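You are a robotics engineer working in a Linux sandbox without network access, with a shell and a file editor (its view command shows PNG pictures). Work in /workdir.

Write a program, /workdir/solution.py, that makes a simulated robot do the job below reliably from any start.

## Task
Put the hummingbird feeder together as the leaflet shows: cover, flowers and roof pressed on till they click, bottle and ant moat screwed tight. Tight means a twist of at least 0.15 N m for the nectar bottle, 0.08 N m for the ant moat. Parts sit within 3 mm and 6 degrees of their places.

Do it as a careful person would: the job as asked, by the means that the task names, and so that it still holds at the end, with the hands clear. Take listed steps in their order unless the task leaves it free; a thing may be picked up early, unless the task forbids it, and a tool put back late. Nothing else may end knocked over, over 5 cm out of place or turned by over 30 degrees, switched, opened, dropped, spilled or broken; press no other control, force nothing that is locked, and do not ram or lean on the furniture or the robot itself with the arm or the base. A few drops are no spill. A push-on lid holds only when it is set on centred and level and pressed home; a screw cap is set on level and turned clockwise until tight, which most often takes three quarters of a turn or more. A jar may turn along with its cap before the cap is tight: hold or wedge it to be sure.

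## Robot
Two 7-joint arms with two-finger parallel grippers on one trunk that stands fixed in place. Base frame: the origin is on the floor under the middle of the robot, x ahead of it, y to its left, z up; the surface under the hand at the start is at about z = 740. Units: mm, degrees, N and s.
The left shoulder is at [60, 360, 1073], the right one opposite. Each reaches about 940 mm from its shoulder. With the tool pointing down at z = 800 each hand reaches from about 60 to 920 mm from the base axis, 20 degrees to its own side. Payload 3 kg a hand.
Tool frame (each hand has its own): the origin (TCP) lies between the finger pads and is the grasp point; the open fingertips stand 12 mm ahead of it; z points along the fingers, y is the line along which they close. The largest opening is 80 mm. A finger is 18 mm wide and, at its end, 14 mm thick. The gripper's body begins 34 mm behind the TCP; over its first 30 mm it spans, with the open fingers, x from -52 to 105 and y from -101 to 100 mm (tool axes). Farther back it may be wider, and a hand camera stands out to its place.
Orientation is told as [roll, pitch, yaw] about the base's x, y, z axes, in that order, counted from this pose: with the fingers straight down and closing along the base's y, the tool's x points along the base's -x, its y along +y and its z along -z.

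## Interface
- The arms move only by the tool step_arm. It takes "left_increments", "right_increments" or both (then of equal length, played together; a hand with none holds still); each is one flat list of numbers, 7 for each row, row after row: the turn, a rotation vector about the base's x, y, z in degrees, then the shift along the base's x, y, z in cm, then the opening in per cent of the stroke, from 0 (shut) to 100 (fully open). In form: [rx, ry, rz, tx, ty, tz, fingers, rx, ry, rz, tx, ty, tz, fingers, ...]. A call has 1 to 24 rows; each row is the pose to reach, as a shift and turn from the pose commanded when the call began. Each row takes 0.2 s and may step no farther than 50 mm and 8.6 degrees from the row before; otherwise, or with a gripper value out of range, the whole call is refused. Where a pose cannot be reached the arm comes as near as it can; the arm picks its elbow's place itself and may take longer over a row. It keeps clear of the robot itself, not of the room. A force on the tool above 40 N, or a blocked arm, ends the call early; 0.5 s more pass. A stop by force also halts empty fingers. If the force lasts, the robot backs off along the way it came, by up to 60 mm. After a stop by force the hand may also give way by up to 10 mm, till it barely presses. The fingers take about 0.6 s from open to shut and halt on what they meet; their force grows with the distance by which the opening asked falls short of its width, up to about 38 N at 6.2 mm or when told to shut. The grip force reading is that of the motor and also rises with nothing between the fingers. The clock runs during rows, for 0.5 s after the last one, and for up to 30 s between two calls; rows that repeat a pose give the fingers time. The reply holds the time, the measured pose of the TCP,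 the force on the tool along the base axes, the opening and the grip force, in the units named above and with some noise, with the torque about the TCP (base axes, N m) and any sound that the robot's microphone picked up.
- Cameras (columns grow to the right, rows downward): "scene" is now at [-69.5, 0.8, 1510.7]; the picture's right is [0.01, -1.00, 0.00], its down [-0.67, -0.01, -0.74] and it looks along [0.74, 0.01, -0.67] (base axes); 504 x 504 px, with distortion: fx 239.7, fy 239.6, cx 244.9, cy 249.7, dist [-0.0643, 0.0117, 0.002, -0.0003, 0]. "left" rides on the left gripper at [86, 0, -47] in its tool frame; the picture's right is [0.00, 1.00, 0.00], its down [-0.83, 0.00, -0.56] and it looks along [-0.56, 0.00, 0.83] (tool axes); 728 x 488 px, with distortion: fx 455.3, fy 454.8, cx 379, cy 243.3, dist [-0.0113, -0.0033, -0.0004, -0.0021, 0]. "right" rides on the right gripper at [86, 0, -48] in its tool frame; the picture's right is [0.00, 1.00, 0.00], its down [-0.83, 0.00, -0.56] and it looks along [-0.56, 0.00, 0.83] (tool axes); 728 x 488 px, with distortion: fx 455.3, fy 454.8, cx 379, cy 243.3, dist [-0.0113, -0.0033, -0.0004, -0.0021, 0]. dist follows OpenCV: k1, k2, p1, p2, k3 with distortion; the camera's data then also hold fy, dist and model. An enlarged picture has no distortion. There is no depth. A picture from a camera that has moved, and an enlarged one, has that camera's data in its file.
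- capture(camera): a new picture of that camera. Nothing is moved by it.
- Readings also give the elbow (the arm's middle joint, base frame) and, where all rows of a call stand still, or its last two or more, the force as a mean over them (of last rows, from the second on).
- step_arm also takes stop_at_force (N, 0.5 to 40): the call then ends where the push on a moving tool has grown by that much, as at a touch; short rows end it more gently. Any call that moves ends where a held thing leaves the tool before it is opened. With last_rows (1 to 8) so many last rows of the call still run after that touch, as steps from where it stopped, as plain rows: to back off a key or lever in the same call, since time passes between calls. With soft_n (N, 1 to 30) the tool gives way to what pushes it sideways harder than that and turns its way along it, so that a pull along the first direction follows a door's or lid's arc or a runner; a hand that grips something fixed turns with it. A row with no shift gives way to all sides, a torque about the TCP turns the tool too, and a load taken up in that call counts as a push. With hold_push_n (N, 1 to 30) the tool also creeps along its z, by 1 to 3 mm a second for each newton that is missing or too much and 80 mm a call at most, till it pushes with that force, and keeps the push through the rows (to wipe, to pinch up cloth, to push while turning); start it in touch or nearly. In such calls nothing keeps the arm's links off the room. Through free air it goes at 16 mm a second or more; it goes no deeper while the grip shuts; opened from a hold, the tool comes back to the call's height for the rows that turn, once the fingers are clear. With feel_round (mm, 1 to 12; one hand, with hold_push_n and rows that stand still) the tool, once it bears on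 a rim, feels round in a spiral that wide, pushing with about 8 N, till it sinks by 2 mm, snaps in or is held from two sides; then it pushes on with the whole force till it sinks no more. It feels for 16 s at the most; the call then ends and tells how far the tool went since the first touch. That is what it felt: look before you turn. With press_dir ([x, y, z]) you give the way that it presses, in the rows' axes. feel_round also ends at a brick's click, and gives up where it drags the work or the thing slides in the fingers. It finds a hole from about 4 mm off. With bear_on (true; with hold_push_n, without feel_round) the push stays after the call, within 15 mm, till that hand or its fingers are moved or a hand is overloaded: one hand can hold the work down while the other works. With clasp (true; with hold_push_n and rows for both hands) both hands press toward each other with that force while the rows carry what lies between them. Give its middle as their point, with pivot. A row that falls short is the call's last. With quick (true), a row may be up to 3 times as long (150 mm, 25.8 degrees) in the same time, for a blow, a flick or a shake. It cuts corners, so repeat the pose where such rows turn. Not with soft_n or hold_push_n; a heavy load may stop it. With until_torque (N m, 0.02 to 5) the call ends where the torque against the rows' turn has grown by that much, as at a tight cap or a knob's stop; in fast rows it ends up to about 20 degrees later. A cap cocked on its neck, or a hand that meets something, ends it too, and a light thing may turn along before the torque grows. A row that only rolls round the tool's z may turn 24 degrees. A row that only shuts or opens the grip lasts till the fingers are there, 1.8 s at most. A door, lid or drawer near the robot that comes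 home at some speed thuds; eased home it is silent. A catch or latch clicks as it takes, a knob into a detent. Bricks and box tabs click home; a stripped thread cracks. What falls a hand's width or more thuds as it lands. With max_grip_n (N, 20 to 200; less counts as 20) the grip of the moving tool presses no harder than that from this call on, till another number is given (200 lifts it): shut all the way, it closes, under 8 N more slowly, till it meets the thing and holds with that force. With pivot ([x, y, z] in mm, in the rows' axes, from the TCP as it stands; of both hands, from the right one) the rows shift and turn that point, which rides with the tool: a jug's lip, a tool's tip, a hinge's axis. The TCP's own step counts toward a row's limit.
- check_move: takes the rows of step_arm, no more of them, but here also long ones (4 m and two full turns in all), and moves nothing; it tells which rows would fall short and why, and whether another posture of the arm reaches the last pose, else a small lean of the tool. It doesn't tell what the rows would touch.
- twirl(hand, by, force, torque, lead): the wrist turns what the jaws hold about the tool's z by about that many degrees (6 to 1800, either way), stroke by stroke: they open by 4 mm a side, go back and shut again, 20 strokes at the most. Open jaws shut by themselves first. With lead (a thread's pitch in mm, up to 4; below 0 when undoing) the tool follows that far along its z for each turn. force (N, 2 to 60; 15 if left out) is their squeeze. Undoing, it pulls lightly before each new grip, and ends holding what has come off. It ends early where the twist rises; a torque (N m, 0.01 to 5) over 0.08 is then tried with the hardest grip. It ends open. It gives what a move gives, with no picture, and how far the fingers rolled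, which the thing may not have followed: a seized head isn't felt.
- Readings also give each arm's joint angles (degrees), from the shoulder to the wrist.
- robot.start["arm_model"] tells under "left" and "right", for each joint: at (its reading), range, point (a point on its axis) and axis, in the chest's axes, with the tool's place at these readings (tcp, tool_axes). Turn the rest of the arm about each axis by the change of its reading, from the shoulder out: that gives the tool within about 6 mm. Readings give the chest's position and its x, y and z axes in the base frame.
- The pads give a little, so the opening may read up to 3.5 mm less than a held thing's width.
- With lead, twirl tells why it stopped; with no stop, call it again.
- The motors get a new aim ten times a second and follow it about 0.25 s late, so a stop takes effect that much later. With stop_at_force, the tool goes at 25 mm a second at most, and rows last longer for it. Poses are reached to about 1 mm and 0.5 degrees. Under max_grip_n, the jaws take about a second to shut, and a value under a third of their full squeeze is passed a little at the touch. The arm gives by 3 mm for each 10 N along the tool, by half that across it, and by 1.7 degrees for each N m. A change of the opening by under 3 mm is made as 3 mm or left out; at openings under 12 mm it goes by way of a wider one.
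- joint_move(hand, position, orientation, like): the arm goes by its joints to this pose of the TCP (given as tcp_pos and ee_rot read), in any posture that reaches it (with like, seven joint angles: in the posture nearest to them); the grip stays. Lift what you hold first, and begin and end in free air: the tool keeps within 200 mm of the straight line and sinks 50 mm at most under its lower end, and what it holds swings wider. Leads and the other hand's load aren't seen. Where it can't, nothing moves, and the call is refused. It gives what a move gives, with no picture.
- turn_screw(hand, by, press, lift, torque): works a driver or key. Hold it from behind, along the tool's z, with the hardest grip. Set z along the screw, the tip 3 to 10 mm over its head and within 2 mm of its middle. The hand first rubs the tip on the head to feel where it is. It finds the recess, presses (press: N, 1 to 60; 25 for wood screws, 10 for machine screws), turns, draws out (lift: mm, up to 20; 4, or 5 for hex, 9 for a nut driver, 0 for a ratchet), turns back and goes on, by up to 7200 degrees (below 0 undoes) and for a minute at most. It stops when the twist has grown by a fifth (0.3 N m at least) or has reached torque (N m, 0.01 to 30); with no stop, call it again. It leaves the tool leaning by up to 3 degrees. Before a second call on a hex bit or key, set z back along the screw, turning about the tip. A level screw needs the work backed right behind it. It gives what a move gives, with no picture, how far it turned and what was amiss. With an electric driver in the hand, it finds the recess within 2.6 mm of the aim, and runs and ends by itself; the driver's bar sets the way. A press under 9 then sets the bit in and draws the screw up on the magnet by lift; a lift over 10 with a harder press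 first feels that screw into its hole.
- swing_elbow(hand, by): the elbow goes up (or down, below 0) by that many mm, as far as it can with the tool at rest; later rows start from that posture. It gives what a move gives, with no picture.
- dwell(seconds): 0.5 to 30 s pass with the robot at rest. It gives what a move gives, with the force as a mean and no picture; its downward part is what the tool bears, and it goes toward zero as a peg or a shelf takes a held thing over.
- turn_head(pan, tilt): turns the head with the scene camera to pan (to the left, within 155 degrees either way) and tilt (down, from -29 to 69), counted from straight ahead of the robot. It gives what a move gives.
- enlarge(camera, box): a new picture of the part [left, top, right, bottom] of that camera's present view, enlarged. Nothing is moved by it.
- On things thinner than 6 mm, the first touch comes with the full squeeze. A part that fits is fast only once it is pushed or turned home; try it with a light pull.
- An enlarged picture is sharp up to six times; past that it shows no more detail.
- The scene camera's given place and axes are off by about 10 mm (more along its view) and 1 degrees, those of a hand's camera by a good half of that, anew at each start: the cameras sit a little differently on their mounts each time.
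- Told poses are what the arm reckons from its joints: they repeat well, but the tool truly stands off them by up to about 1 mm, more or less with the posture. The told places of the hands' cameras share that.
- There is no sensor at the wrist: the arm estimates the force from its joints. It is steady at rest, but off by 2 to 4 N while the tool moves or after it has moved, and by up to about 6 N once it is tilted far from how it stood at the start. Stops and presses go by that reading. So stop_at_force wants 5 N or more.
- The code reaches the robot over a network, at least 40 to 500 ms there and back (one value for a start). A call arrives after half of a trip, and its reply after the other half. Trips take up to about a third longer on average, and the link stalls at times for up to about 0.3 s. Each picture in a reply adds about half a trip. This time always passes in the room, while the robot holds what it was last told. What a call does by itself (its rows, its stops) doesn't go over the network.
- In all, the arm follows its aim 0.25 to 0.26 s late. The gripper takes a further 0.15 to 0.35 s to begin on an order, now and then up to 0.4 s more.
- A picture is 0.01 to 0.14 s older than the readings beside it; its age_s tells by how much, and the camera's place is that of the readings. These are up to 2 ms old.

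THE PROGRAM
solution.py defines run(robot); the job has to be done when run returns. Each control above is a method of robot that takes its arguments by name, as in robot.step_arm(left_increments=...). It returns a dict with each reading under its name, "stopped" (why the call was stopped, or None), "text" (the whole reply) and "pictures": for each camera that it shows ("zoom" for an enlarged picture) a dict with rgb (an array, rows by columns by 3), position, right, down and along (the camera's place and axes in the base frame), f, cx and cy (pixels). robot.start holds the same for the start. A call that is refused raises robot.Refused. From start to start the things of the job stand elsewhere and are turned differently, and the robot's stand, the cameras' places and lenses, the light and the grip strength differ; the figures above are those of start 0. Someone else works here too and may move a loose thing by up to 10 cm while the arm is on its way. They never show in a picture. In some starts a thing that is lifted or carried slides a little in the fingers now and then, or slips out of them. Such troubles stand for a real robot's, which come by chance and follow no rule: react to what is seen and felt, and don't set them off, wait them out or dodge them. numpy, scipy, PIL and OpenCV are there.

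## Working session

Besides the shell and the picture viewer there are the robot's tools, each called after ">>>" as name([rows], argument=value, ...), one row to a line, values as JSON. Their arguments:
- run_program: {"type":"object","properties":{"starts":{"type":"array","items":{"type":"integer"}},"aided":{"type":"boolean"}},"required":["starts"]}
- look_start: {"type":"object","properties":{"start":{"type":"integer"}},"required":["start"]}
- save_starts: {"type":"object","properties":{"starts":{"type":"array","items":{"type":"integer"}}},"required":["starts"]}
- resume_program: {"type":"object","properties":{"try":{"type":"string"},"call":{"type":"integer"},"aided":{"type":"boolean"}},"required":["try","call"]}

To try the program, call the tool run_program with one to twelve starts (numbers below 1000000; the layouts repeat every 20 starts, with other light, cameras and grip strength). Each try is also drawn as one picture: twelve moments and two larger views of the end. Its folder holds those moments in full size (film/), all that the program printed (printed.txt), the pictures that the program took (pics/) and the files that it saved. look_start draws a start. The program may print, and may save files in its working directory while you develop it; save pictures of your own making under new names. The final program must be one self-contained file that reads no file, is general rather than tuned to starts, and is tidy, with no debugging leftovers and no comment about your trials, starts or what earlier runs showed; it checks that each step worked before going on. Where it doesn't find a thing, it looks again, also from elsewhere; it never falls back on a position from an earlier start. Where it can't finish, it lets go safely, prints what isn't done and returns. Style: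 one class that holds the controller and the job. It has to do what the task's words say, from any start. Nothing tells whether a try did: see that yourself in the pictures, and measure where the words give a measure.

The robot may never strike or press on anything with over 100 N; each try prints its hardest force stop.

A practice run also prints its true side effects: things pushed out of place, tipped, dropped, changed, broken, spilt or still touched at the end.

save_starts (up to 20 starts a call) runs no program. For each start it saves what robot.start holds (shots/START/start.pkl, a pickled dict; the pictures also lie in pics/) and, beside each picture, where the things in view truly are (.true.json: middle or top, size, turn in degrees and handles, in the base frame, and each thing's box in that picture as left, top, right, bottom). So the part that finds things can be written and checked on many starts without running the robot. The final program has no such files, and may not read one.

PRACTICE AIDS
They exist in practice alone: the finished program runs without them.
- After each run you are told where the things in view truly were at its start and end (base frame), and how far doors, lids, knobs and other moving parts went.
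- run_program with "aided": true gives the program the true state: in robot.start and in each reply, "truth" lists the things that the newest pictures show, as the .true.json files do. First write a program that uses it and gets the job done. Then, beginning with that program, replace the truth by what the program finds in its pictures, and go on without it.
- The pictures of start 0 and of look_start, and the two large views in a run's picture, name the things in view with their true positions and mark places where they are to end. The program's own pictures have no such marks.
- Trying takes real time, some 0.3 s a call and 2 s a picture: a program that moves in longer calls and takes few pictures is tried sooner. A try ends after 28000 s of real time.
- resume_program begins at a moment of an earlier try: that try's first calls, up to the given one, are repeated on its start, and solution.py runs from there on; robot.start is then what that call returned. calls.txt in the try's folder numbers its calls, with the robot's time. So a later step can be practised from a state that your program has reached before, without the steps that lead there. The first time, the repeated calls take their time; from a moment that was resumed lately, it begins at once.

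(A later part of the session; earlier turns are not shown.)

```bash
cd /workdir && cat src/e_job.py
```

```text
# ----------------------------------------------------------------------- job

PARKED = {"left": tool_pose((380, 600, 1050)), "right": tool_pose((380, -520, 1050))}
LOOKOUTS = [
    {"left": tool_pose((450, 400, 1150)), "right": tool_pose((360, -140, 1150))},
    {"left": tool_pose((560, 250, 1130), -90), "right": tool_pose((520, -260, 1130), 90)},
    {"left": tool_pose((540, 520, 1120), -160), "right": tool_pose((560, 0, 1120), 170)},
]
CALIBRATION = [(-130, (0, 0, 130), 0), (-45, (-30, 40, 190), 0), (45, (0, -40, 130), 15),
               (130, (0, 0, 130), 0), (130, (-50, 0, 170), -15)]
SEEN = 0.5  # the least merit at which a picture counts as showing a thing
ATTEMPTS = 7


class FeederAssembly:
    """Drives the arms, keeps track of the things on the table and builds the feeder."""

    def __init__(self, robot):
        self.robot = robot
        self.readings = dict(robot.start)
        self.aim = {hand: self.tool(hand) for hand in SHOULDER}
        self.opening = dict.fromkeys(SHOULDER, 80.0)
        self.mounts = {hand: inverse(self.tool(hand)) @ told_pose(robot.start["pictures"][hand])
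                       for hand in SHOULDER}
        self.calibrated = []
        self.hand = "right"
        self.sounds = ""
        self.things = []
        self.wanted = {kind: known.count for kind, known in THINGS.items()}
        self.misses = []
        self.leads = []
        self.blanks = []
        self.surveys = 0
        self.work = None
        self.grip = None
        self.site = None
        self.flowers = 0

    # -- moving

    def call(self, control, **arguments):
        reply = getattr(self.robot, control)(**arguments)
        self.readings.update(reply)
        self.sounds += f" {reply.get('heard') or ''}"
        return reply

    def tool(self, hand=None):
        hand = hand or self.hand
        frame = pose(self.readings[f"{hand}_tcp_pos"])
        frame[:3, :3] = Rotation.from_euler("xyz", self.readings[f"{hand}_ee_rot"], True).as_matrix()
        return frame @ POINT_DOWN

    def play(self, poses, **options):
        """Send the poses to the working arm as rows; tells whether it went through them all."""
        hand = self.hand
        for first in range(0, len(poses), 21):
            rows = []
            for goal in poses[first:first + 21]:
                rows += [*turn_between(self.aim[hand], goal), *(goal - self.aim[hand])[:3, 3] / 10,
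                         self.opening[hand] / 0.8]
            reply = self.call("step_arm", **{f"{hand}_increments": list(map(float, rows))}, **options)
            if reply["stopped"] or "out of reach" in reply["text"]:
                self.aim[hand] = self.tool()
                return False
            self.aim[hand] = goal
        return True

    def move(self, *goals, step=45.0):
        """Go through free air, then correct the reckoning of the commanded pose."""
        corners = [self.tool(), *goals]
        poses = [tool for start, end in zip(corners, goals)
                 for tool in glide(self.hand, start, end, step)]
        if not self.play(poses):
            raise RuntimeError("the arm was stopped on its way")
        aim, tool = self.aim[self.hand], self.tool()
        shift, turn = (tool - aim)[:3, 3], turn_between(aim, tool)
        share = 1.0 if length(shift) > 1.3 or length(turn) > 0.9 else 0.3
        self.aim[self.hand] = pose(aim[:3, 3] + share * shift, share * turn) @ pose(-aim[:3, 3]) @ aim

    def lift(self, height):
        self.move(rise(height) @ self.tool(), step=15.0)

    def use(self, hand):
        """Make this the working hand, with the other out of its way."""
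        if hand != self.hand:
            self.travel(PARKED[self.hand])
            self.hand = hand

    def boxes(self):
        if self.grip is None:
            return hand_boxes(self.opening[self.hand])
        return hand_boxes(PARTS[self.work.kind].width, carried(inverse(self.grip), self.work.shape.bulk))

    def obstacles(self, but=None):
        held = None if self.grip is None else self.work
        return np.vstack([np.zeros((0, 3))] + [carried(thing.pose, thing.shape.bulk) for thing
                                               in self.things if thing is not but and thing is not held])

    def travel(self, goal):
        """Go to the goal on the lowest way that clears everything."""
        start, boxes, points = self.tool(), self.boxes(), self.obstacles()
        far = length((goal - start)[:2, 3]) > 120 and self.grip is None
        for level in np.arange(900 if far else min(start[2, 3], goal[2, 3]), 1150, 12):
            corners = [rise(max(level - tool[2, 3], 0)) @ tool for tool in (start, goal)]
            if all(clearance(tool, boxes, points, 16) > 15 for tool in glide(self.hand, *corners, 20)):
                break
        self.move(*corners, goal)

    def feel(self, goal, step):
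        """Creep to the goal until something is touched; gives the distance that is left."""
        for _ in range(2):
            start = self.tool()
            if self.play(glide(self.hand, start, goal, step), stop_at_force=7):
                break
            if length((goal - self.tool())[:3, 3]) < 4.5:
                break
        return length((goal - self.tool())[:3, 3])

    def jaws(self, opening):
        self.opening[self.hand] = opening
        self.play([self.aim[self.hand]])

    def push(self, force, turn=0.0, axis=None):
        """Press along the tool with this force, turning about the upright through axis if asked."""
        aim = self.aim[self.hand]
        pivot = aim[:3, 3] if axis is None else axis
        poses = [aim] * (4 if turn else 12) + [
            pose(pivot, (0, 0, angle)) @ pose(-pivot) @ aim
            for angle in np.linspace(0, turn, int(np.ceil(abs(turn) / 8.4)) + 1)[1:]]
        pressed = self.play(poses, hold_push_n=force)
        if pressed:
            tool = self.tool()
            self.aim[self.hand] = tool @ rise(0.52 * force)  # the arm gives by that much
            self.play([tool @ rise(0.26 * force), tool @ rise(0.5)])
        return pressed

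    def holds(self):
        width = self.readings[f"{self.hand}_grip_width"]
        return width > 0.4 and abs(width - PARTS[self.work.kind].width) < 4

    def release(self):
        self.grip = None
        self.jaws(min(PARTS[self.work.kind].width + 9, PARTS[self.work.kind].openings[0]))

    # -- seeing

    def look(self):
        rows, columns = self.robot.start["pictures"][self.hand]["rgb"].shape[:2]
        picture = self.call("enlarge", camera=self.hand, box=[0, 0, columns, rows])["pictures"]["zoom"]
        if self.grip is not None:
            self.work.pose = self.tool() @ inverse(self.grip)
        return make_view(picture, self.tool(), self.mounts[self.hand],
                         self.readings[f"{self.hand}_grip_width"])

    def look_from(self, goal):
        """Take a picture from the nearest pose to the goal that is in reach and clear."""
        boxes, points = self.boxes(), self.obstacles()
        for _ in range(80):
            outward = unit((goal[:3, 3] - SHOULDER[self.hand]) * [1, 1, 0])
            stretch = stretch_of(self.hand, goal)
            if not 270 < stretch < 695:
                goal = pose(outward * (8 if stretch < 400 else -8)) @ goal
            elif clearance(goal, boxes, points) < 25:
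                goal = rise(10) @ goal
        self.travel(goal)
        return self.look()

    def look_at(self, place, height, twist=None):
        """Take a picture straight down on this place."""
        twist = np.clip(twist_of(self.hand, self.tool()), -125, 125) if twist is None else twist
        return self.look_from(tool_pose(place + height * UP, easy_yaw(self.hand, place) + twist)
                              @ pose((0.5 * height - 62, 0, 0)))

    def around_of(self, thing):
        """The other things that may hide a part of this one."""
        return [other for other in self.things if other is not thing and other.shape.solids
                and length((other.pose - thing.pose)[:2, 3]) < other.shape.girth + thing.shape.girth + 120]

    def loose(self, kind):
        return [thing for thing in self.things if thing.kind == kind and not thing.fitted]

    def fitted(self, kind):
        return next(thing for thing in self.things if thing.kind == kind and thing.fitted)

    def missing(self, kind):
        return self.wanted[kind] - sum(thing.kind == kind for thing in self.things)

    def forget(self, thing):
        self.things = [other for other in self.things if other is not thing]
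        self.leads.append(thing)

    def observe(self, thing, view, radius=12.0):
        """Find a loose thing again near its place; tells whether the view shows it."""
        others, centre = self.around_of(thing), middle(thing) * [1, 1, 0]
        frames = [pose(-centre) @ thing.pose]
        if thing.kind in PARTS:
            level = carried(thing.pose, thing.shape.edges)[:, 2].min()
            frames += rests(thing.kind, level, PARTS[thing.kind].tilts)
        step = np.clip(thing.shape.radius / 20, 1.5, 4)
        found = recognise(thing, view, frames, centre + disc(radius, step), step,
                          resting_slack(thing.kind), others, tries=3)
        if found.merit < SEEN or not distinct(found, view, others):
            return False
        thing.pose, thing.merit = found.pose, found.merit
        self.refine(thing, [view])
        return True

    def refine(self, thing, views):
        slack = resting_slack(thing.kind)
        if tilt_of(thing.pose) < 5:
            thing.pose, slack[3:5] = uprighted(thing.pose), (0.01, 0.01)
        fit(thing, views, slack, self.around_of(thing), reach=1.5)

    def review(self, views, things, radius=12.0):
        """Check loose things in the view that shows each best, and forget those that are gone."""
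        for thing in things:
            shares = [exposure(thing, view, self.around_of(thing)) for view in views]
            if not thing.fitted and max(shares) > 0.3:
                if not self.observe(thing, views[np.argmax(shares)], radius) and max(shares) > 0.7:
                    self.forget(thing)

    def discover(self, views, least):
        """Search the views for whatever is missing."""
        for rivals in [*([kind] for kind in PARTS), FURNISHINGS]:
            found = [thing for kind, view in product(rivals, views) if self.missing(kind)
                     for thing in candidates(kind, view, TABLE + THINGS[kind].stand, THINGS[kind].tilts,
                                             self.missing(kind) + 2, self.things)
                     if thing.merit >= least and distinct(thing, view, self.things)]
            for thing in sorted(found, key=lambda thing: tilt_of(thing.pose) / 900 - thing.merit):
                blanks = sum(length(middle(thing) - place) < 15 for place in self.blanks)
                if self.missing(thing.kind) and blanks < 2 and not self.overlaps(thing):
                    self.things.append(thing)

    def overlaps(self, thing):
        return any((other.kind in PARTS or other.fitted) == (thing.kind in PARTS)
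                   and length((middle(other) - middle(thing))[:2])
                   < 0.65 * (other.shape.girth + thing.shape.girth) for other in self.things)

    def survey(self):
        """Look over the whole table with both hands, each time from other places."""
        lookouts, views = LOOKOUTS[self.surveys % len(LOOKOUTS)], []
        for hand in sorted(lookouts, key=lambda hand: hand != self.hand):
            self.use(hand)
            self.opening[hand] = 80.0
            self.travel(lookouts[hand])
            views.append(self.look())
        self.surveys += 1
        self.review(views, list(self.things), 28.0)
        self.discover(views, SEEN)

    def take_stock(self):
        """Look closely at each side of the table, for what was doubtful from afar."""
        places = [middle(thing) for thing in self.things if thing.kind in PARTS and not thing.fitted]
        self.things = [thing for thing in self.things if thing.merit > 0.65 or thing.fitted]
        for hand in sorted(SHOULDER, key=lambda hand: hand != self.hand):
            side = [place for place in places if nearer_hand(place) == hand]
            if side:
                self.use(hand)
                views = [self.look_at((np.min(side, 0) + np.max(side, 0)) / 2, 300, 0)]
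                self.review(views, list(self.things), 28.0)
                self.discover(views, 0.55)

    def search(self, kind):
        """Look for a missing part round where it was last seen, then everywhere."""
        places = [middle(lead) * [1, 1, 0] + TABLE * UP for lead in self.leads if lead.kind == kind]
        self.leads = [lead for lead in self.leads if lead.kind != kind]
        for place, twist in product(places[::-1][:2], (None, -90, 90)):
            if self.missing(kind):
                self.use(nearer_hand(place))
                self.discover([self.look_at(place, 240, twist)], 0.6)
        for _ in LOOKOUTS:
            if not self.loose(kind):
                self.survey()
        if not self.loose(kind):
            raise RuntimeError(f"no {kind} is to be seen")

    def calibrate(self, basin):
        """Work out how the working hand's camera sits on its mount, from views of the basin."""
        top, others = carried(basin.pose, 34 * UP), self.around_of(basin)
        basin.pose, views, shifts = pose((*top[:2], TABLE)), [], []
        self.opening[self.hand] = 80.0
        for twist, offset, pitch in CALIBRATION:
            views.append(self.look_from(pose(top) @ spin(easy_yaw(self.hand, top) + twist)
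                                        @ pose(turn=(0, pitch, 0)) @ tool_pose(offset)))
            frames = [rise(height) @ basin.pose for height in range(-12, 13, 3)]
            found = recognise(basin, views[-1], frames, disc(32, 2), 2, [5, 5, 4, 1, 1, 3], others)
            shifts.append((found.pose - basin.pose)[:3, 3])
            if found.merit < 0.6:
                self.forget(basin)
                raise RuntimeError("the basin is not where it was seen")
        mount = fit(basin, views, [10, 10, 0.1, 0.01, 0.01, 3], others, reach=2, shifts=shifts)
        if min(merit(basin, view, others) for view in views) < 0.6:
            self.forget(basin)
            raise RuntimeError("the views of the basin do not agree")
        self.mounts[self.hand] = self.mounts[self.hand] @ mount
        self.calibrated.append(self.hand)

    def locate_feeder(self, kind, view, radius=8.0):
        """Measure one fitted part and shift the whole feeder with it; tells whether it is seen."""
        thing = self.fitted(kind)
        others, place = self.around_of(thing), thing.pose[:3, 3] * [1, 1, 0]
        if radius > 20:
            others = [other for other in others if not other.fitted]
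        frames = [pose(-place) @ thing.pose @ spin(turn) for turn in turns_of(thing.shape)
                  if abs(turn) < 40 or radius > 20]
        step = max(1.5, radius / 40)
        found = recognise(thing, view, frames, place + disc(radius, step), step,
< truncated lines 308-377 >
                    option.cost += tightness(bonus + min(clearance(option.tool @ rise(-back), boxes,
                                                                   cloud, 5) for back in (0, 15, 35)))
            if option.cost < best.cost:
                key = option.hand, *option.grip[2].round(1)
                if key not in placings:
                    placings[key] = placing(option.hand, thing.kind, option.grip, self.seat(thing.kind),
                                            points[id(thing)]).cost
                option.cost += min(placings[key], 40)
                best = min(best, option, key=lambda option: option.cost)
        if best.cost == np.inf:
            raise RuntimeError(f"there is no way to take hold of the {things[0].kind}")
        return best

    def fetch(self, kind):
        """Go to a loose part, look at it from high and from low, and lift it."""
        self.search(kind)
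        plan, views = self.plan_pick(self.loose(kind), self.calibrated), []
        thing = plan.thing
        self.use(plan.hand)
        for standoff in (110, 35, 35, 35):
            self.opening[self.hand] = plan.opening
            self.travel(plan.tool @ rise(-standoff))
            views.append(self.look())
            before = middle(thing)
            if not self.observe(thing, views[-1], 26.0 if standoff > 50 else 12.0):
                self.forget(thing)
                self.blanks.append(before)
                raise RuntimeError(f"the {kind} is not where it was seen")
            if standoff > 50:
                self.review(views, [other for other in self.things if other is not thing and length(
                    (other.pose - thing.pose)[:2, 3]) < other.shape.girth + 110])
            elif length(middle(thing) - before) < 2.5:
                self.refine(thing, views[-2:])
            plan = self.plan_pick([thing], [self.hand])
            above = plan.tool @ rise(-35)
            if length((above - self.tool())[:3, 3]) < 9 and length(turn_between(above, self.tool())) < 10:
                break
        else:
            raise RuntimeError(f"the {kind} does not keep still")
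        self.opening[self.hand] = plan.opening
        self.misses.append(plan.tool)
        self.move(above, plan.tool @ rise(-25))
        if self.feel(plan.tool, 4) > 2.5:
            raise RuntimeError(f"the fingers met something at the {kind}")
        self.work = thing
        self.jaws(PARTS[kind].squeeze)
        self.grip = inverse(thing.pose) @ self.tool()
        self.grip = pose(self.grip[:3, 1] * self.off_centre()) @ self.grip
        if self.holds():
            self.lift(30)
        if not self.holds():
            raise RuntimeError(f"the fingers did not get the {kind}")
        self.misses = []

    def off_centre(self):
        """How far along the closing line the jaws have drawn the part to their middle."""
        part, side = PARTS[self.work.kind], self.grip[:3, 3] @ self.grip[:3, 1]
        centre = np.sign(side) * (84.1 if self.work.kind == "ring" else part.rim)
        return centre + part.grip * self.grip[2, 1] - side

    def hover(self):
        """Carry the held part over its place and measure both; gives the tool's pose at home."""
        kind, part = self.work.kind, PARTS[self.work.kind]
        over, near = rise(part.entry + (85 if part.rim else 45)), None
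        for _ in range(4):
            plan = placing(self.hand, kind, self.grip, self.seat(kind), self.obstacles(), near)
            if plan.cost > 35:
                break
            shift = (over @ plan.tool - self.tool())[:3, 3]
            if near is not None and length(shift) < 14 and length(turn_between(near, plan.tool)) < 12:
                self.move(over @ plan.tool)
                return plan.tool
            self.travel(over @ plan.tool)
            near = self.tool()
            if part.base:
                view = self.look()
                if not self.holds() or not self.locate_held(view) and part.squeeze:
                    self.grip = None
                    raise RuntimeError(f"the {kind} has slipped out")
                if not self.find_feeder(part.base, view):
                    near = None
        self.put_down()
        raise RuntimeError(f"the {kind} needs another grip")

    def deliver(self):
        """Lower the held part until it rests on its place, probing round if it meets a rim."""
        work, part, home = self.work, PARTS[self.work.kind], self.hover()
        for nudge in [0 * UP, *around(2.2, 6)[[0, 3, 1, 4, 2, 5]] @ self.tool()[:3, :3].T * [1, 1, 0]]:
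            tool = pose(nudge) @ home
            self.move(rise(part.entry + 4) @ tool, step=20.0)
            height = self.feel(rise(part.touch - 2.5) @ tool, 2) + part.touch - 2.5
            work.pose = self.tool() @ inverse(self.grip)
            if not self.holds():
                raise RuntimeError(f"the {work.kind} has slipped out")
            if height < (part.touch + part.entry) / 2 or not part.base:
                work.fitted = True
                return
            self.move(rise(max(part.entry + 4, height + 2)) @ tool)
        self.lift(20)
        self.put_down()
        raise RuntimeError(f"the {work.kind} stops {height:.1f} mm over its place")

    def measure(self, view, gap):
        """Find the part on its place, at most gap above it; tells whether the view shows it there."""
        work, seat = self.work, self.seat(self.work.kind)
        frames = [rise(height) @ seat @ spin(turn) for height in np.arange(0, gap + 1, 2.0)
                  for turn in turns_of(work.shape)]
        found = recognise(work, view, frames, disc(6, 1), 1.2, [3, 3, 2, 2, 2, 6],
                          self.around_of(work), tries=3)
        x, y, z = (found.pose - seat)[:3, 3]
        if found.merit < 0.4 or np.hypot(x, y) > 3 or z > gap + 3 or tilt_of(found.pose) > 6 + gap:
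            return False
        work.pose = pose((x, y, z if gap else 0)) @ seat @ spin(
            bearing((inverse(seat) @ found.pose)[:3, 0]))
        return True

    def inspect(self, gap=0.0, view=None):
        """Check that the part is on its place, at most gap above it, from up to three sides."""
        work, part = self.work, PARTS[self.work.kind]
        for twist in (None, -80, 80):
            top = carried(self.seat(work.kind), work.shape.height * UP)
            view = view or self.look_at(top, 170 if part.rim else 105, twist)
            if self.find_feeder(work.kind if part.hides else part.base, view) and self.measure(view, gap):
                return
            view = None
        work.fitted = False
        raise RuntimeError(f"the {work.kind} is not on its place")

    def click(self):
        """Press until the part is heard to snap in."""
        for force in (PARTS[self.work.kind].push, 30, 30):
            if "snap" not in self.sounds:
                self.push(force)
        if "snap" not in self.sounds:
            raise RuntimeError(f"the {self.work.kind} does not click")
        self.work.pose[2, 3] = self.seat(self.work.kind)[2, 3]

    def put_down(self):
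        """Set the held part on a free spot of the table, as upright as the grip allows."""
        work, choices = self.work, []
        spot, boxes = self.free_spot(work, [self.hand]), hand_boxes(PARTS[work.kind].width + 9)
        for twist, pitch in product(range(-90, 91, 15), range(-48, 49, 3)):
            tool = tool_pose(spot, easy_yaw(self.hand, spot) + twist) @ pose(turn=(0, pitch, 0))
            bulk = carried(tool @ inverse(self.grip), work.shape.bulk)
            tool = pose(spot - (*bulk[:, :2].mean(0), bulk[:, 2].min())) @ tool
            if reachable(self.hand, tool):
                choices.append((tilt_of(tool @ inverse(self.grip)) + abs(twist) / 30
                                + tightness(clearance(tool, boxes, self.obstacles(), 5) + 3), tool))
        if not choices:
            raise RuntimeError(f"there is no way to put the {work.kind} down")
        tool = min(choices, key=lambda choice: choice[0])[1]
        self.travel(rise(25) @ tool)
        self.feel(rise(-2) @ tool, 3)
        work.pose = self.tool() @ inverse(self.grip)
        self.leave()
        self.forget(work)
        self.work = None

    def leave(self):
        if self.grip is not None:
            self.release()
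        self.lift(45)

    # -- the steps

    def free_spot(self, thing, hands):
        """A spot on the table with room round it that these hands reach well."""
        points, shoulders = self.obstacles(thing), [SHOULDER[hand] for hand in hands]
        spots = np.stack(np.meshgrid(np.arange(430, 700, 10.0), np.arange(-400, 500, 10.0), [TABLE]),
                         -1).reshape(-1, 3)
        room = [cKDTree(np.vstack([points[points[:, 2] > level, :2], [(0, 9999)]])).query(spots[:, :2])[0]
                - need for level, need in ((0, 95), (TABLE + 75, 140))]
        reach = [730 - length((spots - shoulder)[:, :2]) for shoulder in shoulders]
        near = [length((spots - shoulder)[:, :2]) - 350 for shoulder in shoulders]
        margin = np.minimum(np.min(room + reach + near, axis=0), 55)
        return spots[np.argmax(margin - 0.03 * length(spots - (480, 60, TABLE)))]

    def stand_basin(self, kind):
        """Stand the basin where both hands reach it, and calibrate their cameras on it."""
        if self.work is None:
            self.search(kind)
            basin = self.loose(kind)[0]
            if not self.calibrated:
                self.use(nearer_hand(middle(basin)))
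                self.calibrate(basin)
            self.site = self.free_spot(basin, SHOULDER)
            if length(basin.pose[:3, 3] - self.site) > 15:
                self.fetch(kind)
        if self.grip is not None:
            self.deliver()
            self.work.fitted = False
            self.leave()
        basin, self.work = self.loose(kind)[0], None
        for hand in SHOULDER:
            if hand not in self.calibrated:
                self.use(hand)
                self.calibrate(basin)
        basin.fitted = True
        self.take_stock()

    def set_on(self, kind):
        """Bring the part to its place, unless it is there already."""
        if self.work is None:
            self.fetch(kind)
        if not self.work.fitted:
            self.sounds = ""
            self.deliver()

    def lay_in(self, kind):
        self.set_on(kind)
        self.leave()
        self.inspect()

    def press_on(self, kind):
        self.set_on(kind)
        self.click()
        self.leave()
        self.inspect()

    def plug_in(self, kind):
        """Let a flower into its port and press it home with the shut fingers."""
        self.set_on(kind)
        self.leave()
        self.inspect(gap=4)
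        if "snap" not in self.sounds:
            top = carried(self.work.pose, self.work.shape.height * UP)
            yaw = easy_yaw(self.hand, top) + twist_of(self.hand, self.tool())
            tool = tool_pose(top + 12.5 * UP, yaw)
            self.opening[self.hand] = 0.0
            self.move(rise(40) @ tool, rise(8) @ tool)
            self.feel(rise(-4) @ tool, 2)
            self.click()
            self.leave()
            self.opening[self.hand] = 40.0
            self.inspect()
        self.things = [thing for thing in self.things if thing is not self.work]
        self.flowers += 1
        self.wanted[kind] -= 1
        self.fitted("cover").shape = COVERS[self.flowers]

    def screw_on(self, kind):
        """Turn the part clockwise, pressing down, until it takes the whole feeder round with it.

        The push sets the twist at which the basin slips on the table, about twice what is asked.
        """
        self.set_on(kind)
        work, part, firm = self.work, PARTS[kind], False
        if self.grip is not None and slant_of(self.tool()) < 8:
            self.push(10, -STROKE, self.seat(kind)[:3, 3])
        for _ in range(12):
            self.grip = None
            self.jaws(part.openings[0])
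            self.lift(50)
            place = carried(work.pose, (part.grip + part.depths[0]) * UP)
            yaw = easy_yaw(self.hand, place) + STROKE / 2
            self.travel(tool_pose(place + 60 * UP, yaw))
            view, before = self.look(), self.fitted("cover").pose
            if not self.find_feeder("cover", view):
                firm = False
                continue
            along = abs(turn_between(before, self.fitted("cover").pose)[2])
            self.inspect(part.touch + 2, view)
            if firm and along > 15 and (work.pose - self.seat(kind))[2, 3] < 3:
                return
            tool = tool_pose(carried(work.pose, (part.grip + part.depths[0]) * UP), yaw)
            self.travel(rise(45) @ tool)
            if self.feel(tool, 5) > 2.5:
                raise RuntimeError(f"the fingers met something at the {kind}")
            self.jaws(0.0)
            firm = self.holds() and self.push(part.push, -STROKE) and self.holds()
        raise RuntimeError(f"the {kind} does not get tight")

    def recover(self):
        """After a mishap: draw back, keeping hold of a part that is still well in the fingers."""
        work = self.work
        if work is not None and not (self.grip is not None and self.holds()):
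            if self.grip is not None:
                work.pose = self.tool() @ inverse(self.grip)
            self.grip = None
            if not work.fitted:
                self.forget(work)
                self.work = None
            self.jaws(max(self.readings[f"{self.hand}_grip_width"], PARTS[work.kind].openings[0]))
        elif work is not None:
            work.fitted = False
        if self.tool()[2, 3] < 1040:
            self.lift(40)

    def withdraw(self, _):
        """Set down whatever is still held and take the hand away."""
        if self.grip is not None:
            self.put_down()
        self.travel(PARKED[self.hand])

    def carry_out(self, step, kind=None):
        """Do one step, recovering from mishaps; tells whether it got done."""
        for attempt in range(ATTEMPTS):
            try:
                if attempt:
                    self.recover()
                step(kind)
                self.work = None
                return True
            except (RuntimeError, ValueError, self.robot.Refused) as trouble:
                print(f"Mishap: {trouble}.")
        return False

    def run(self):
        steps = [(self.stand_basin, "basin"), (self.lay_in, "ring"), (self.press_on, "cover"),
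                 *[(self.plug_in, "flower")] * 5, (self.lay_in, "washer"), (self.screw_on, "bottle"),
                 (self.press_on, "roof"), (self.screw_on, "moat")]
        while steps and self.carry_out(*steps[0]):
            steps.pop(0)
        self.carry_out(self.withdraw)
        if steps:
            print("Not done: " + ", ".join(kind for _, kind in steps))
        else:
            print("The feeder is assembled.")


def run(robot):
    FeederAssembly(robot).run()
```

```bash
cd /workdir && sed -n 296,382p src/e_job.py; cat src/a_geom.py
```

```text
        self.calibrated.append(self.hand)

    def locate_feeder(self, kind, view, radius=8.0):
        """Measure one fitted part and shift the whole feeder with it; tells whether it is seen."""
        thing = self.fitted(kind)
        others, place = self.around_of(thing), thing.pose[:3, 3] * [1, 1, 0]
        if radius > 20:
            others = [other for other in others if not other.fitted]
        frames = [pose(-place) @ thing.pose @ spin(turn) for turn in turns_of(thing.shape)
                  if abs(turn) < 40 or radius > 20]
        step = max(1.5, radius / 40)
        found = recognise(thing, view, frames, place + disc(radius, step), step,
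                          [4, 4, 0.1, 0.01, 0.01, 4], others, tries=2)
        if found.merit >= SEEN:
            change = found.pose @ inverse(thing.pose)
            change[2, 3] = 0
            for other in self.things:
                if other.fitted:
                    other.pose = change @ other.pose
        return found.merit >= SEEN

    def find_feeder(self, kind, view):
        """Make sure of the feeder's place, looking round for it if this view does not show it."""
        if self.locate_feeder(kind, view):
            return True
        for twist in (None, -90, 90):
            view = self.look_at(middle(self.fitted(kind)), 260, twist)
            if self.locate_feeder(kind, view, 120.0):
                return False
        raise RuntimeError("the feeder is not to be seen")

    def locate_held(self, view):
        """Measure how the part sits in the fingers; tells whether the view shows it there.

        One view gives no depth, so the part is taken to have slid along the fingers, if at all.
        """
        work, tool = self.work, self.tool()
        if PARTS[work.kind].rim:
            turns = [(0, 0, swivel) for swivel in range(-8, 9, 2)]
            shifts, slack = disc(2.5, 1.25) @ tool[:3, [0, 2, 1]].T, [1.5, 0.7, 1.5, 0.4, 0.6, 3]
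        else:
            turns = [(0, 0, 0)]
            shifts, slack = np.outer(np.arange(-2, 12), tool[:3, 2]), [0.15, 0.15, 3, 0.1, 0.2, 3]
        spins = range(-36, 36, 6) if work.kind == "flower" else [0]
        frames = [tool @ pose(turn=turn) @ inverse(self.grip) @ spin(angle)
                  for turn, angle in product(turns, spins)]
        found = recognise(work, view, frames, shifts, 1.25, slack, axes=tool, tries=3)
        if found.merit >= 0.35:
            work.pose, self.grip = found.pose, inverse(found.pose) @ tool
        return found.merit >= 0.35

    # -- handling

    def seat(self, kind):
        """Where the part belongs."""
        part = PARTS[kind]
        if part.base is None:
            return pose(self.site)
        offset = PORTS[self.flowers] if kind == "flower" else 0 * UP
        return self.fitted(part.base).pose @ pose(offset + part.seat * UP)

    def plan_pick(self, things, hands):
        """The cheapest way for one of the hands to take one of the things and set it on."""
        options, best, placings = [], SimpleNamespace(cost=np.inf), {}
        for thing, hand in product(things, hands):
            for grip, cost in grips(thing):
                tool = thing.pose @ grip
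                if all(reachable(hand, at) for at in (tool, tool @ rise(-110), rise(120) @ tool)):
                    cost += abs(twist_of(hand, tool)) / 90 + stretch_of(hand, tool) / 100
                    cost += length(turn_between(self.tool(), tool)) / 60 if hand == self.hand else 3
                    cost += 2 * (tilt_of(thing.pose) > 8 or thing.pose[2, 3] > TABLE + 5.5)
                    cost += 8 * sum(length((tool - miss)[:3, 3]) < 4 and length(turn_between(tool, miss)) < 15
                                    for miss in self.misses)
                    options += [SimpleNamespace(cost=cost + 2 * k, thing=thing, hand=hand, tool=tool,
                                                grip=grip, opening=opening)
                                for k, opening in enumerate(PARTS[thing.kind].openings)]
        points = {id(thing): self.obstacles(thing) for thing in things}
        for option in sorted(options, key=lambda option: option.cost):
            thing, boxes = option.thing, hand_boxes(option.opening)
            own = carried(thing.pose, thing.shape.bulk)
            for cloud, bonus in ((points[id(thing)], 0), (own, 2.5)):
                if option.cost < best.cost:
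                    option.cost += tightness(bonus + min(clearance(option.tool @ rise(-back), boxes,
                                                                   cloud, 5) for back in (0, 15, 35)))
            if option.cost < best.cost:
                key = option.hand, *option.grip[2].round(1)
                if key not in placings:
"""Put the hummingbird feeder together with two arms and their hand cameras.

Lengths are in mm and angles in degrees. A pose is a 4 x 4 matrix in the base
frame; a part's own frame has its origin under its foot and z along its axis.
"""
from copy import copy
from itertools import product
from types import SimpleNamespace

import cv2
import numpy as np
from scipy.spatial import cKDTree
from scipy.spatial.transform import Rotation

# ------------------------------------------------------------------ geometry

UP = np.array([0.0, 0.0, 1.0])
POINT_DOWN = np.diag([-1.0, 1.0, -1.0, 1.0])
TABLE = 740.0
SHOULDER = {"left": np.array([60.0, 360.0, 1073.0]), "right": np.array([60.0, -360.0, 1073.0])}
MIDDLE_TWIST = {"left": -45.0, "right": 45.0}


def pose(place=(0, 0, 0), turn=(0, 0, 0)):
    """The pose with this origin and this rotation vector."""
    result = np.eye(4)
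    result[:3, :3] = Rotation.from_rotvec(turn, degrees=True).as_matrix()
    result[:3, 3] = place
    return result


def spin(angle):
    return pose(turn=(0, 0, angle))


def rise(height):
    return pose((0, 0, height))


def tool_pose(place, yaw=0.0, lean=(0, 0, 0)):
    return pose(place, lean) @ spin(yaw) @ POINT_DOWN


def inverse(frame):
    return np.linalg.inv(frame)


def carried(frame, points):
    return np.asarray(points, float) @ frame[:3, :3].T + frame[:3, 3]


def length(vectors):
    return np.linalg.norm(vectors, axis=-1)


def unit(vectors):
    return vectors / np.maximum(length(vectors), 1e-9)[..., None]


def wrapped(angle, period=360.0):
    return (angle + period / 2) % period - period / 2


def bearing(vector):
    return np.degrees(np.arctan2(vector[1], vector[0]))


def lean_of(axis):
    """The shortest turn that takes the vertical to this axis."""
    return unit(np.cross(UP, axis)) * np.degrees(np.arccos(np.clip(axis[2], -1, 1)))


def tilt_of(frame):
    return np.degrees(np.arccos(np.clip(frame[2, 2], -1, 1)))


def turn_between(first, second):
    return Rotation.from_matrix(second[:3, :3] @ first[:3, :3].T).as_rotvec(degrees=True)


def around(radius, count, height=0.0):
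    angles = np.linspace(0, 2 * np.pi, count, endpoint=False)
    return np.c_[radius * np.cos(angles), radius * np.sin(angles), np.full(count, height)]
```

```bash
cd /workdir && cat src/b_shapes.py src/d_plan.py
```

```text
# -------------------------------------------------------------------- shapes

GRAIN = 4  # cells per mm in the cross-section of a turned solid


def turned(outline, colour, centre=(0, 0, 0)):
    """A solid of revolution from its (radius, height) outline, given anticlockwise."""
    outline = np.array(outline, float)
    section = np.zeros(np.ceil((outline.max(0)[::-1] + 3) * GRAIN).astype(int), np.uint8)
    corners = outline + [0, 1] - [2, 0] * (outline[:, :1] == 0)
    cv2.fillPoly(section, [np.round(corners * GRAIN * 16).astype(np.int32)], 1, shift=4)
    section = cv2.erode(section, np.ones((3, 3), np.uint8)) > 0
    heart = UP * (outline[:, 1].min() + outline[:, 1].max()) / 2
    return SimpleNamespace(outline=outline, colour=colour, centre=np.array(centre, float),
                           section=section, heart=heart + centre,
                           radius=length(outline - heart[1:]).max())


def tube(inner, outer, bottom, top):
    return [(inner, bottom), (outer, bottom), (outer, top), (inner, top)]


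def within(solid, points):
    local = points - solid.centre
    rows, columns = solid.section.shape
    row = np.clip((local[..., 2] + 1) * GRAIN + 0.5, 0, rows - 1).astype(int)
    column = np.minimum(np.hypot(local[..., 0], local[..., 1]) * GRAIN + 0.5, columns - 1)
    return solid.section[row, column.astype(int)]


def panel(low, high, colour=None):
    """A rectangle between two opposite corners, with one side along y; bare edges if no colour."""
    corners = [low, (low[0], high[1], low[2]), high, (high[0], low[1], high[2])]
    return SimpleNamespace(corners=np.array(corners, float), colour=colour)


def spaced(start, end, spacing):
    count = max(1, round(length(end - start) / spacing))
    return start + np.outer((np.arange(count) + 0.5) / count, end - start)


def shape(solids, spacing, panels=(), lines=(), period=None, extras=()):
    """A thing made of turned solids, panels and straight edges, sampled for matching."""
    edges, tangents, skin, colours = [], [], [], []
    lines = list(lines)
    for solid in solids:
        merged = [other for other in solids if other is not solid and other.colour == solid.colour]
        for (r0, z0), (r1, z1) in zip(solid.outline, np.roll(solid.outline, -1, 0)):
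            if r0 > 0:
                ring = around(r0, max(10, int(2 * np.pi * r0 / spacing)), z0)
                for other in merged:
                    for step in (-0.6, 0.6):
                        ring = ring[~within(other, ring + solid.centre + step * UP)]
                edges.append(ring + solid.centre)
                tangents.append(unit(np.cross(UP, ring)))
            bands = round(np.hypot(r1 - r0, z1 - z0) / (2 * spacing) + 0.2) if r0 + r1 else 0
            for share in (np.arange(bands) + 0.5) / max(bands, 1):
                radius, height = r0 + share * (r1 - r0), z0 + share * (z1 - z0)
                ring = around(radius, max(3, int(np.pi * radius / spacing)), height)
                skin.append(ring + solid.centre)
                colours += [solid.colour] * len(ring)
    for flat in panels:
        lines += zip(flat.corners, np.roll(flat.corners, -1, 0))
        first, second, _, last = flat.corners
        for point in spaced(first, last, 2 * spacing) if flat.colour else ():
            skin.append(spaced(point, point + second - first, 2 * spacing))
            colours += [flat.colour] * len(skin[-1])
    for start, end in lines:
        edges.append(spaced(start, end, min(spacing, length(end - start) / 10)))
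        tangents.append(np.tile(unit(end - start), (len(edges[-1]), 1)))
    bulk = np.vstack([*edges, *skin, *extras])
    edges = np.vstack(edges)
    centre = UP * edges[:, 2].max() / 2
    return SimpleNamespace(solids=solids, spacing=spacing, period=period, edges=edges,
                           tangents=np.vstack(tangents), skin=np.vstack(skin), bulk=bulk,
                           colours=np.array(colours), centre=centre, height=bulk[:, 2].max(),
                           radius=length(edges - centre).max(), girth=length(edges[:, :2]).max())


PORTS = around(39.5, 5)
PLATE = turned([(0, 0), (52.5, 0), (52.5, 5.8), (57.5, 5.8), (57.5, 11), (53.7, 14.1), (19.4, 14.1),
                (19.4, 36), (15.8, 36), (14.5, 34.7), (14.5, 15), (0, 15)], "red")
BOSS = [(4.8, 14.1), (9, 14.1), (9, 17), (6, 17), (4.8, 15.8)]
STEM = [(0, 0), (3.2, 0), (4.4, 1.2), (4.4, 9), (7.8, 9), (10.4, 12.4), (0, 12.4)], "yellow"
HEAD = tube(0, 14.3, 12.4, 19.6), "yellow"
EYE = [(0, 19.6), (5.9, 19.6), (5.1, 22.6), (1.55, 24.3), (0, 24.3)], "white"
COVERS = [  # by the number of flowers that are in
    shape([PLATE] + [turned(BOSS, "red", port) for port in PORTS[count:]]
          + [turned(*solid, port + 8 * UP) for port in PORTS[:count] for solid in (HEAD, EYE)],
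          3, period=360 if count % 5 else 72) for count in range(6)]
SPOKES = [carried(spin(72 * k), [(64, side, 5.5), (79.5, side, 5.5)])
          for k in range(5) for side in (-2.8, 2.8)]
SOCKETS = [(-82, 112, 0), (-76, 56, 0), (-82, 0, 0), (-76, -56, 0), (-82, -112, 0)]
TRAY = [panel((-125, -150, 10.5), (125, 150, 10.5)), panel((-121, -146, 11), (121, 146, 11))]
FLOOR = panel((-119, -144, 4), (119, 144, 4), "grey")
SHAPES = {
    "basin": shape([turned([(0, 0), (64, 0), (64, 10.3), (55.6, 10.3), (55.3, 33.7),
                            (53.4, 33.7), (53.4, 4), (0, 4)], "red")], 4),
    "ring": shape([turned([(80.5, 0), (87.7, 0), (87.7, 11), (82.1, 11), (80.5, 9.4)], "black"),
                   turned([(56.9, 0), (62.8, 0), (62.8, 8), (58, 8), (56.9, 6.9)], "black")],
                  5, lines=SPOKES, period=72),
    "cover": COVERS[0],
    "flower": shape([turned(*STEM), turned(*EYE)]
                    + [turned(tube(0, 7.5, 12.4, 19.6), "yellow", petal)
                       for petal in around(7.3, 5)], 1.3, period=72),
    "washer": shape([turned(tube(7.2, 13.56, 0, 5.2), "white")], 1.5),
    "bottle": shape([turned([(0, 0), (13, 0), (13, 22), (27.6, 40.6), (27.6, 126), (25.9, 128),
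                             (0, 128)], "teal")], 3),
    "roof": shape([turned([(0, 0), (31.85, 0), (31.85, 12.2), (12.85, 20.2), (12.85, 33.7),
                           (3, 33.7), (3, 46), (0, 46)], "copper")], 2.5),
    "moat": shape([turned([(0, 0), (12, 0), (12, 16), (24.85, 16), (24.85, 40), (21.85, 40),
                           (21.85, 19.5), (4, 19.5), (4, 44), (0, 44)], "red")], 2.5,
                  extras=[around(10, 12, 53), around(5, 8, 62)]),
    "flower tray": shape([turned(tube(5.3, 10.5, 4, 18.6), "brown", socket) for socket in SOCKETS]
                         + [turned(tube(14, 20, 4, 22), "brown", (60, -35, 0)),
                            turned(tube(13, 19, 4, 19), "brown", (0, -105, 0))],
                         4, [*TRAY, FLOOR], period=360),
    "perch tray": shape([], 4, [*TRAY, FLOOR, panel((-95, -110, 12), (-45, -90, 12), "brown"),
                                panel((-94, 11, 12), (94, 19, 12), "brown"),
                                panel((-94, 71, 12), (94, 79, 12), "brown")], period=360),
    "leaflet": shape([], 8, [panel((0, -211, 0), (132, 211, 266), "grey")], period=120),
}


# ------------------------------------------------------------------ planning


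def facts(**values):
    defaults = dict(base=None, seat=0.0, rim=0.0, depths=(0,), tilts=(0,), stand=4.0, count=1,
                    squeeze=0.0, push=0.0, hides=False)
    return SimpleNamespace(**{**defaults, **values})


# base, seat: the part that it goes on, and its height on that part when home.
# entry, touch: its heights over the seat where it can first be hit, and where it comes to rest.
# grip, rim, depths: where the pads take it. width, openings, squeeze: the jaws' gaps for that.
# tilts, stand: how it can lie, and about how far over the table. push: the force to fit it with.
# hides: whether it hides its base from above.
PARTS = {
    "basin": facts(entry=12, touch=0, grip=28, rim=54.4, width=2.2, openings=(26,), stand=0),
    "ring": facts(base="basin", seat=10.5, entry=23.5, touch=0, grip=13, rim=85, depths=(0, 3),
                  width=6.8, openings=(13.5,), stand=9),
    "cover": facts(base="basin", seat=28, entry=6, touch=1.3, grip=27, depths=(2.5,), width=38.8,
                   openings=(56,), push=29, hides=True),
    "bottle": facts(base="cover", seat=19, entry=17, touch=9, grip=110, depths=(3,), width=55.2,
                    openings=(74,), tilts=(0, 90), push=28),
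    "roof": facts(base="bottle", seat=118, entry=10, touch=1.3, grip=28, depths=(5.5,), width=25.7,
                  openings=(44,), tilts=(0, 130), push=29, hides=True),
    "moat": facts(base="roof", seat=34, entry=12, touch=3, grip=28, depths=(8,), width=49.7,
                  openings=(66,), tilts=(0, 51, 90), push=12),
    "washer": facts(base="cover", seat=14.5, entry=26, touch=19, grip=14.5, width=23.5,
                    openings=(42,), squeeze=23.5, stand=9),
    "flower": facts(base="cover", seat=8, entry=9, touch=1, grip=15.4, depths=(4, 6, 8, 10),
                    width=28.6, openings=(40, 35), tilts=(0, 49, 90, 155), count=5, push=27),
}
FURNISHINGS = {"leaflet": facts(stand=0), "flower tray": facts(), "perch tray": facts()}
THINGS = {**PARTS, **FURNISHINGS}
STROKE = 252.0  # three and a half fifths of a turn, so that a feeder turning along shows it


def nearer_hand(place):
    return min(SHOULDER, key=lambda hand: length(place - SHOULDER[hand]))


def easy_yaw(hand, place):
    """The yaw at which the wrist is in the middle of its travel."""
    return bearing(place - SHOULDER[hand]) + MIDDLE_TWIST[hand]


def wrist_of(tool):
    return carried(tool, (0, 0, -210))


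def slant_of(tool):
    return tilt_of(tool @ POINT_DOWN)


def twist_of(hand, tool):
    yaw = bearing(uprighted(tool @ POINT_DOWN)[:3, 0])
    return wrapped(yaw - easy_yaw(hand, wrist_of(tool)))


def stretch_of(hand, tool):
    x, y, z = (wrist_of(tool) - SHOULDER[hand]) @ tool[:3, :3]
    return np.hypot(z, np.hypot(x, y) - 88)


def reachable(hand, tool):
    slant = slant_of(tool)
    return slant < 52 and 275 < stretch_of(hand, tool) < 700 and abs(twist_of(hand, tool)) < 135 - slant


def glide(hand, start, end, step=45.0):
    """Eased poses from start to end, turning the way that the wrist can go."""
    first, last = (np.r_[tool[:3, 3], lean_of(-tool[:3, 2]),
                         easy_yaw(hand, wrist_of(tool)) + twist_of(hand, tool)]
                   for tool in (start, end))
    change = last - first
    rows = max(length(change[:3]) / step, (length(change[3:6]) + abs(change[6])) / 8)
    if length(change) < 0.05:
        return []
    shares = np.cumsum([1, 1] if rows < 1 else [0.3, 0.7, *[1] * int(rows - 1), 0.7, 0.3])
    return [tool_pose(values[:3], values[6], values[3:6])
            for values in first + np.outer(shares / shares[-1], change)]


def hand_boxes(opening, load=None):
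    """Boxes in the tool frame round the hand, its cameras, its fingers and what it holds."""
    boxes = [((-32, -103, -115), (32, 103, -34)), ((-53, -50, -88), (-28, 50, -46)),
             ((30, -20, -102), (112, 20, -46)), ((-46, -46, -160), (46, 90, -108)),
             ((-110, -110, -320), (110, 110, -150))]
    for x, inner, outer, back, front in ((9, 0, 14.5, -7, 12.5), (10, 3, 21, -16, -7),
                                         (11, 3, 28, -34, -16)):
        boxes += [((-x, side * (opening / 2 + inner), back), (x, side * (opening / 2 + outer), front))
                  for side in (-1, 1)]
    if load is not None:
        boxes.append((load.min(0), load.max(0)))
    boxes = np.array(boxes, float)
    return boxes.mean(1), abs(boxes[:, 1] - boxes[:, 0]) / 2


def clearance(tool, boxes, points, most=30.0):
    """The least gap from the boxes to these points and to the table, told up to most."""
    centres, halves = boxes
    lowest = tool[2, 3] + (centres @ tool[2, :3] - halves @ abs(tool[2, :3])).min()
    local = (points[points[:, 2] > lowest - most] - tool[:3, 3]) @ tool[:3, :3]
    excess = abs(local[length(local[:, :2]) < 260, None] - centres) - halves
    gaps = length(np.maximum(excess, 0)) + np.minimum(excess.max(2), 0)
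    return min(gaps.min(initial=most), lowest - TABLE)


def tightness(gap):
    """The cost of working with so little room."""
    return np.inf if gap < -6 else 0.4 * max(5 - gap, 0) ** 2 + 20 * max(-gap, 0)


def grips(thing):
    """The tool's poses in the part's frame for taking hold of it, each with a cost."""
    part = PARTS[thing.kind]
    if tilt_of(thing.pose) < 8:
        angles, pitches = np.arange(0, 360, 9 if part.rim else 18), [0]
    else:
        skews = np.add.outer([0, 180], [0, -12, 12, -24, 24]).ravel()
        angles, pitches = bearing(thing.pose[2]) + skews, range(-174, 180, 6)
    for angle, pitch, depth, side in product(angles, pitches, part.depths, {part.rim, -part.rim}):
        grip = spin(angle) @ pose((0, side, part.grip), (0, pitch, 0)) @ rise(depth) @ POINT_DOWN
        slant = slant_of(thing.pose @ grip)
        across_petals = thing.kind == "flower" and abs(wrapped(angle, 36)) < 9
        if slant < 50:
            yield grip, (0.7 * (depth - part.depths[0]) + (slant ** 2 + pitch ** 2) / 250
                         + 1.5 * across_petals)


def placing(hand, kind, grip, seat, points, near=None):
    """The best turn about the seat's axis for setting a part on with this grip, and its cost."""
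    part = PARTS[kind]
    boxes = hand_boxes(part.width + 9)
    wanted = STROKE / 2 + 4 if kind in ("bottle", "moat") else 0
    choices = []
    for turn in range(0, 360, 6):
        tool = seat @ spin(turn) @ rise(part.touch + 2) @ grip
        if reachable(hand, tool) and reachable(hand, rise(part.entry + 50) @ tool):
            cost = abs(twist_of(hand, tool) - wanted) / (10 if wanted else 100)
            choices.append((cost + (0 if near is None else length(turn_between(near, tool)) / 30),
                            turn, tool))
    best = SimpleNamespace(cost=np.inf)
    for cost, turn, tool in sorted(choices, key=lambda choice: choice[0]):
        if cost < best.cost:
            cost += tightness(clearance(tool, boxes, points, 5))
        if cost < best.cost:
            best = SimpleNamespace(cost=cost, tool=seat @ spin(turn) @ grip)
    return best
```

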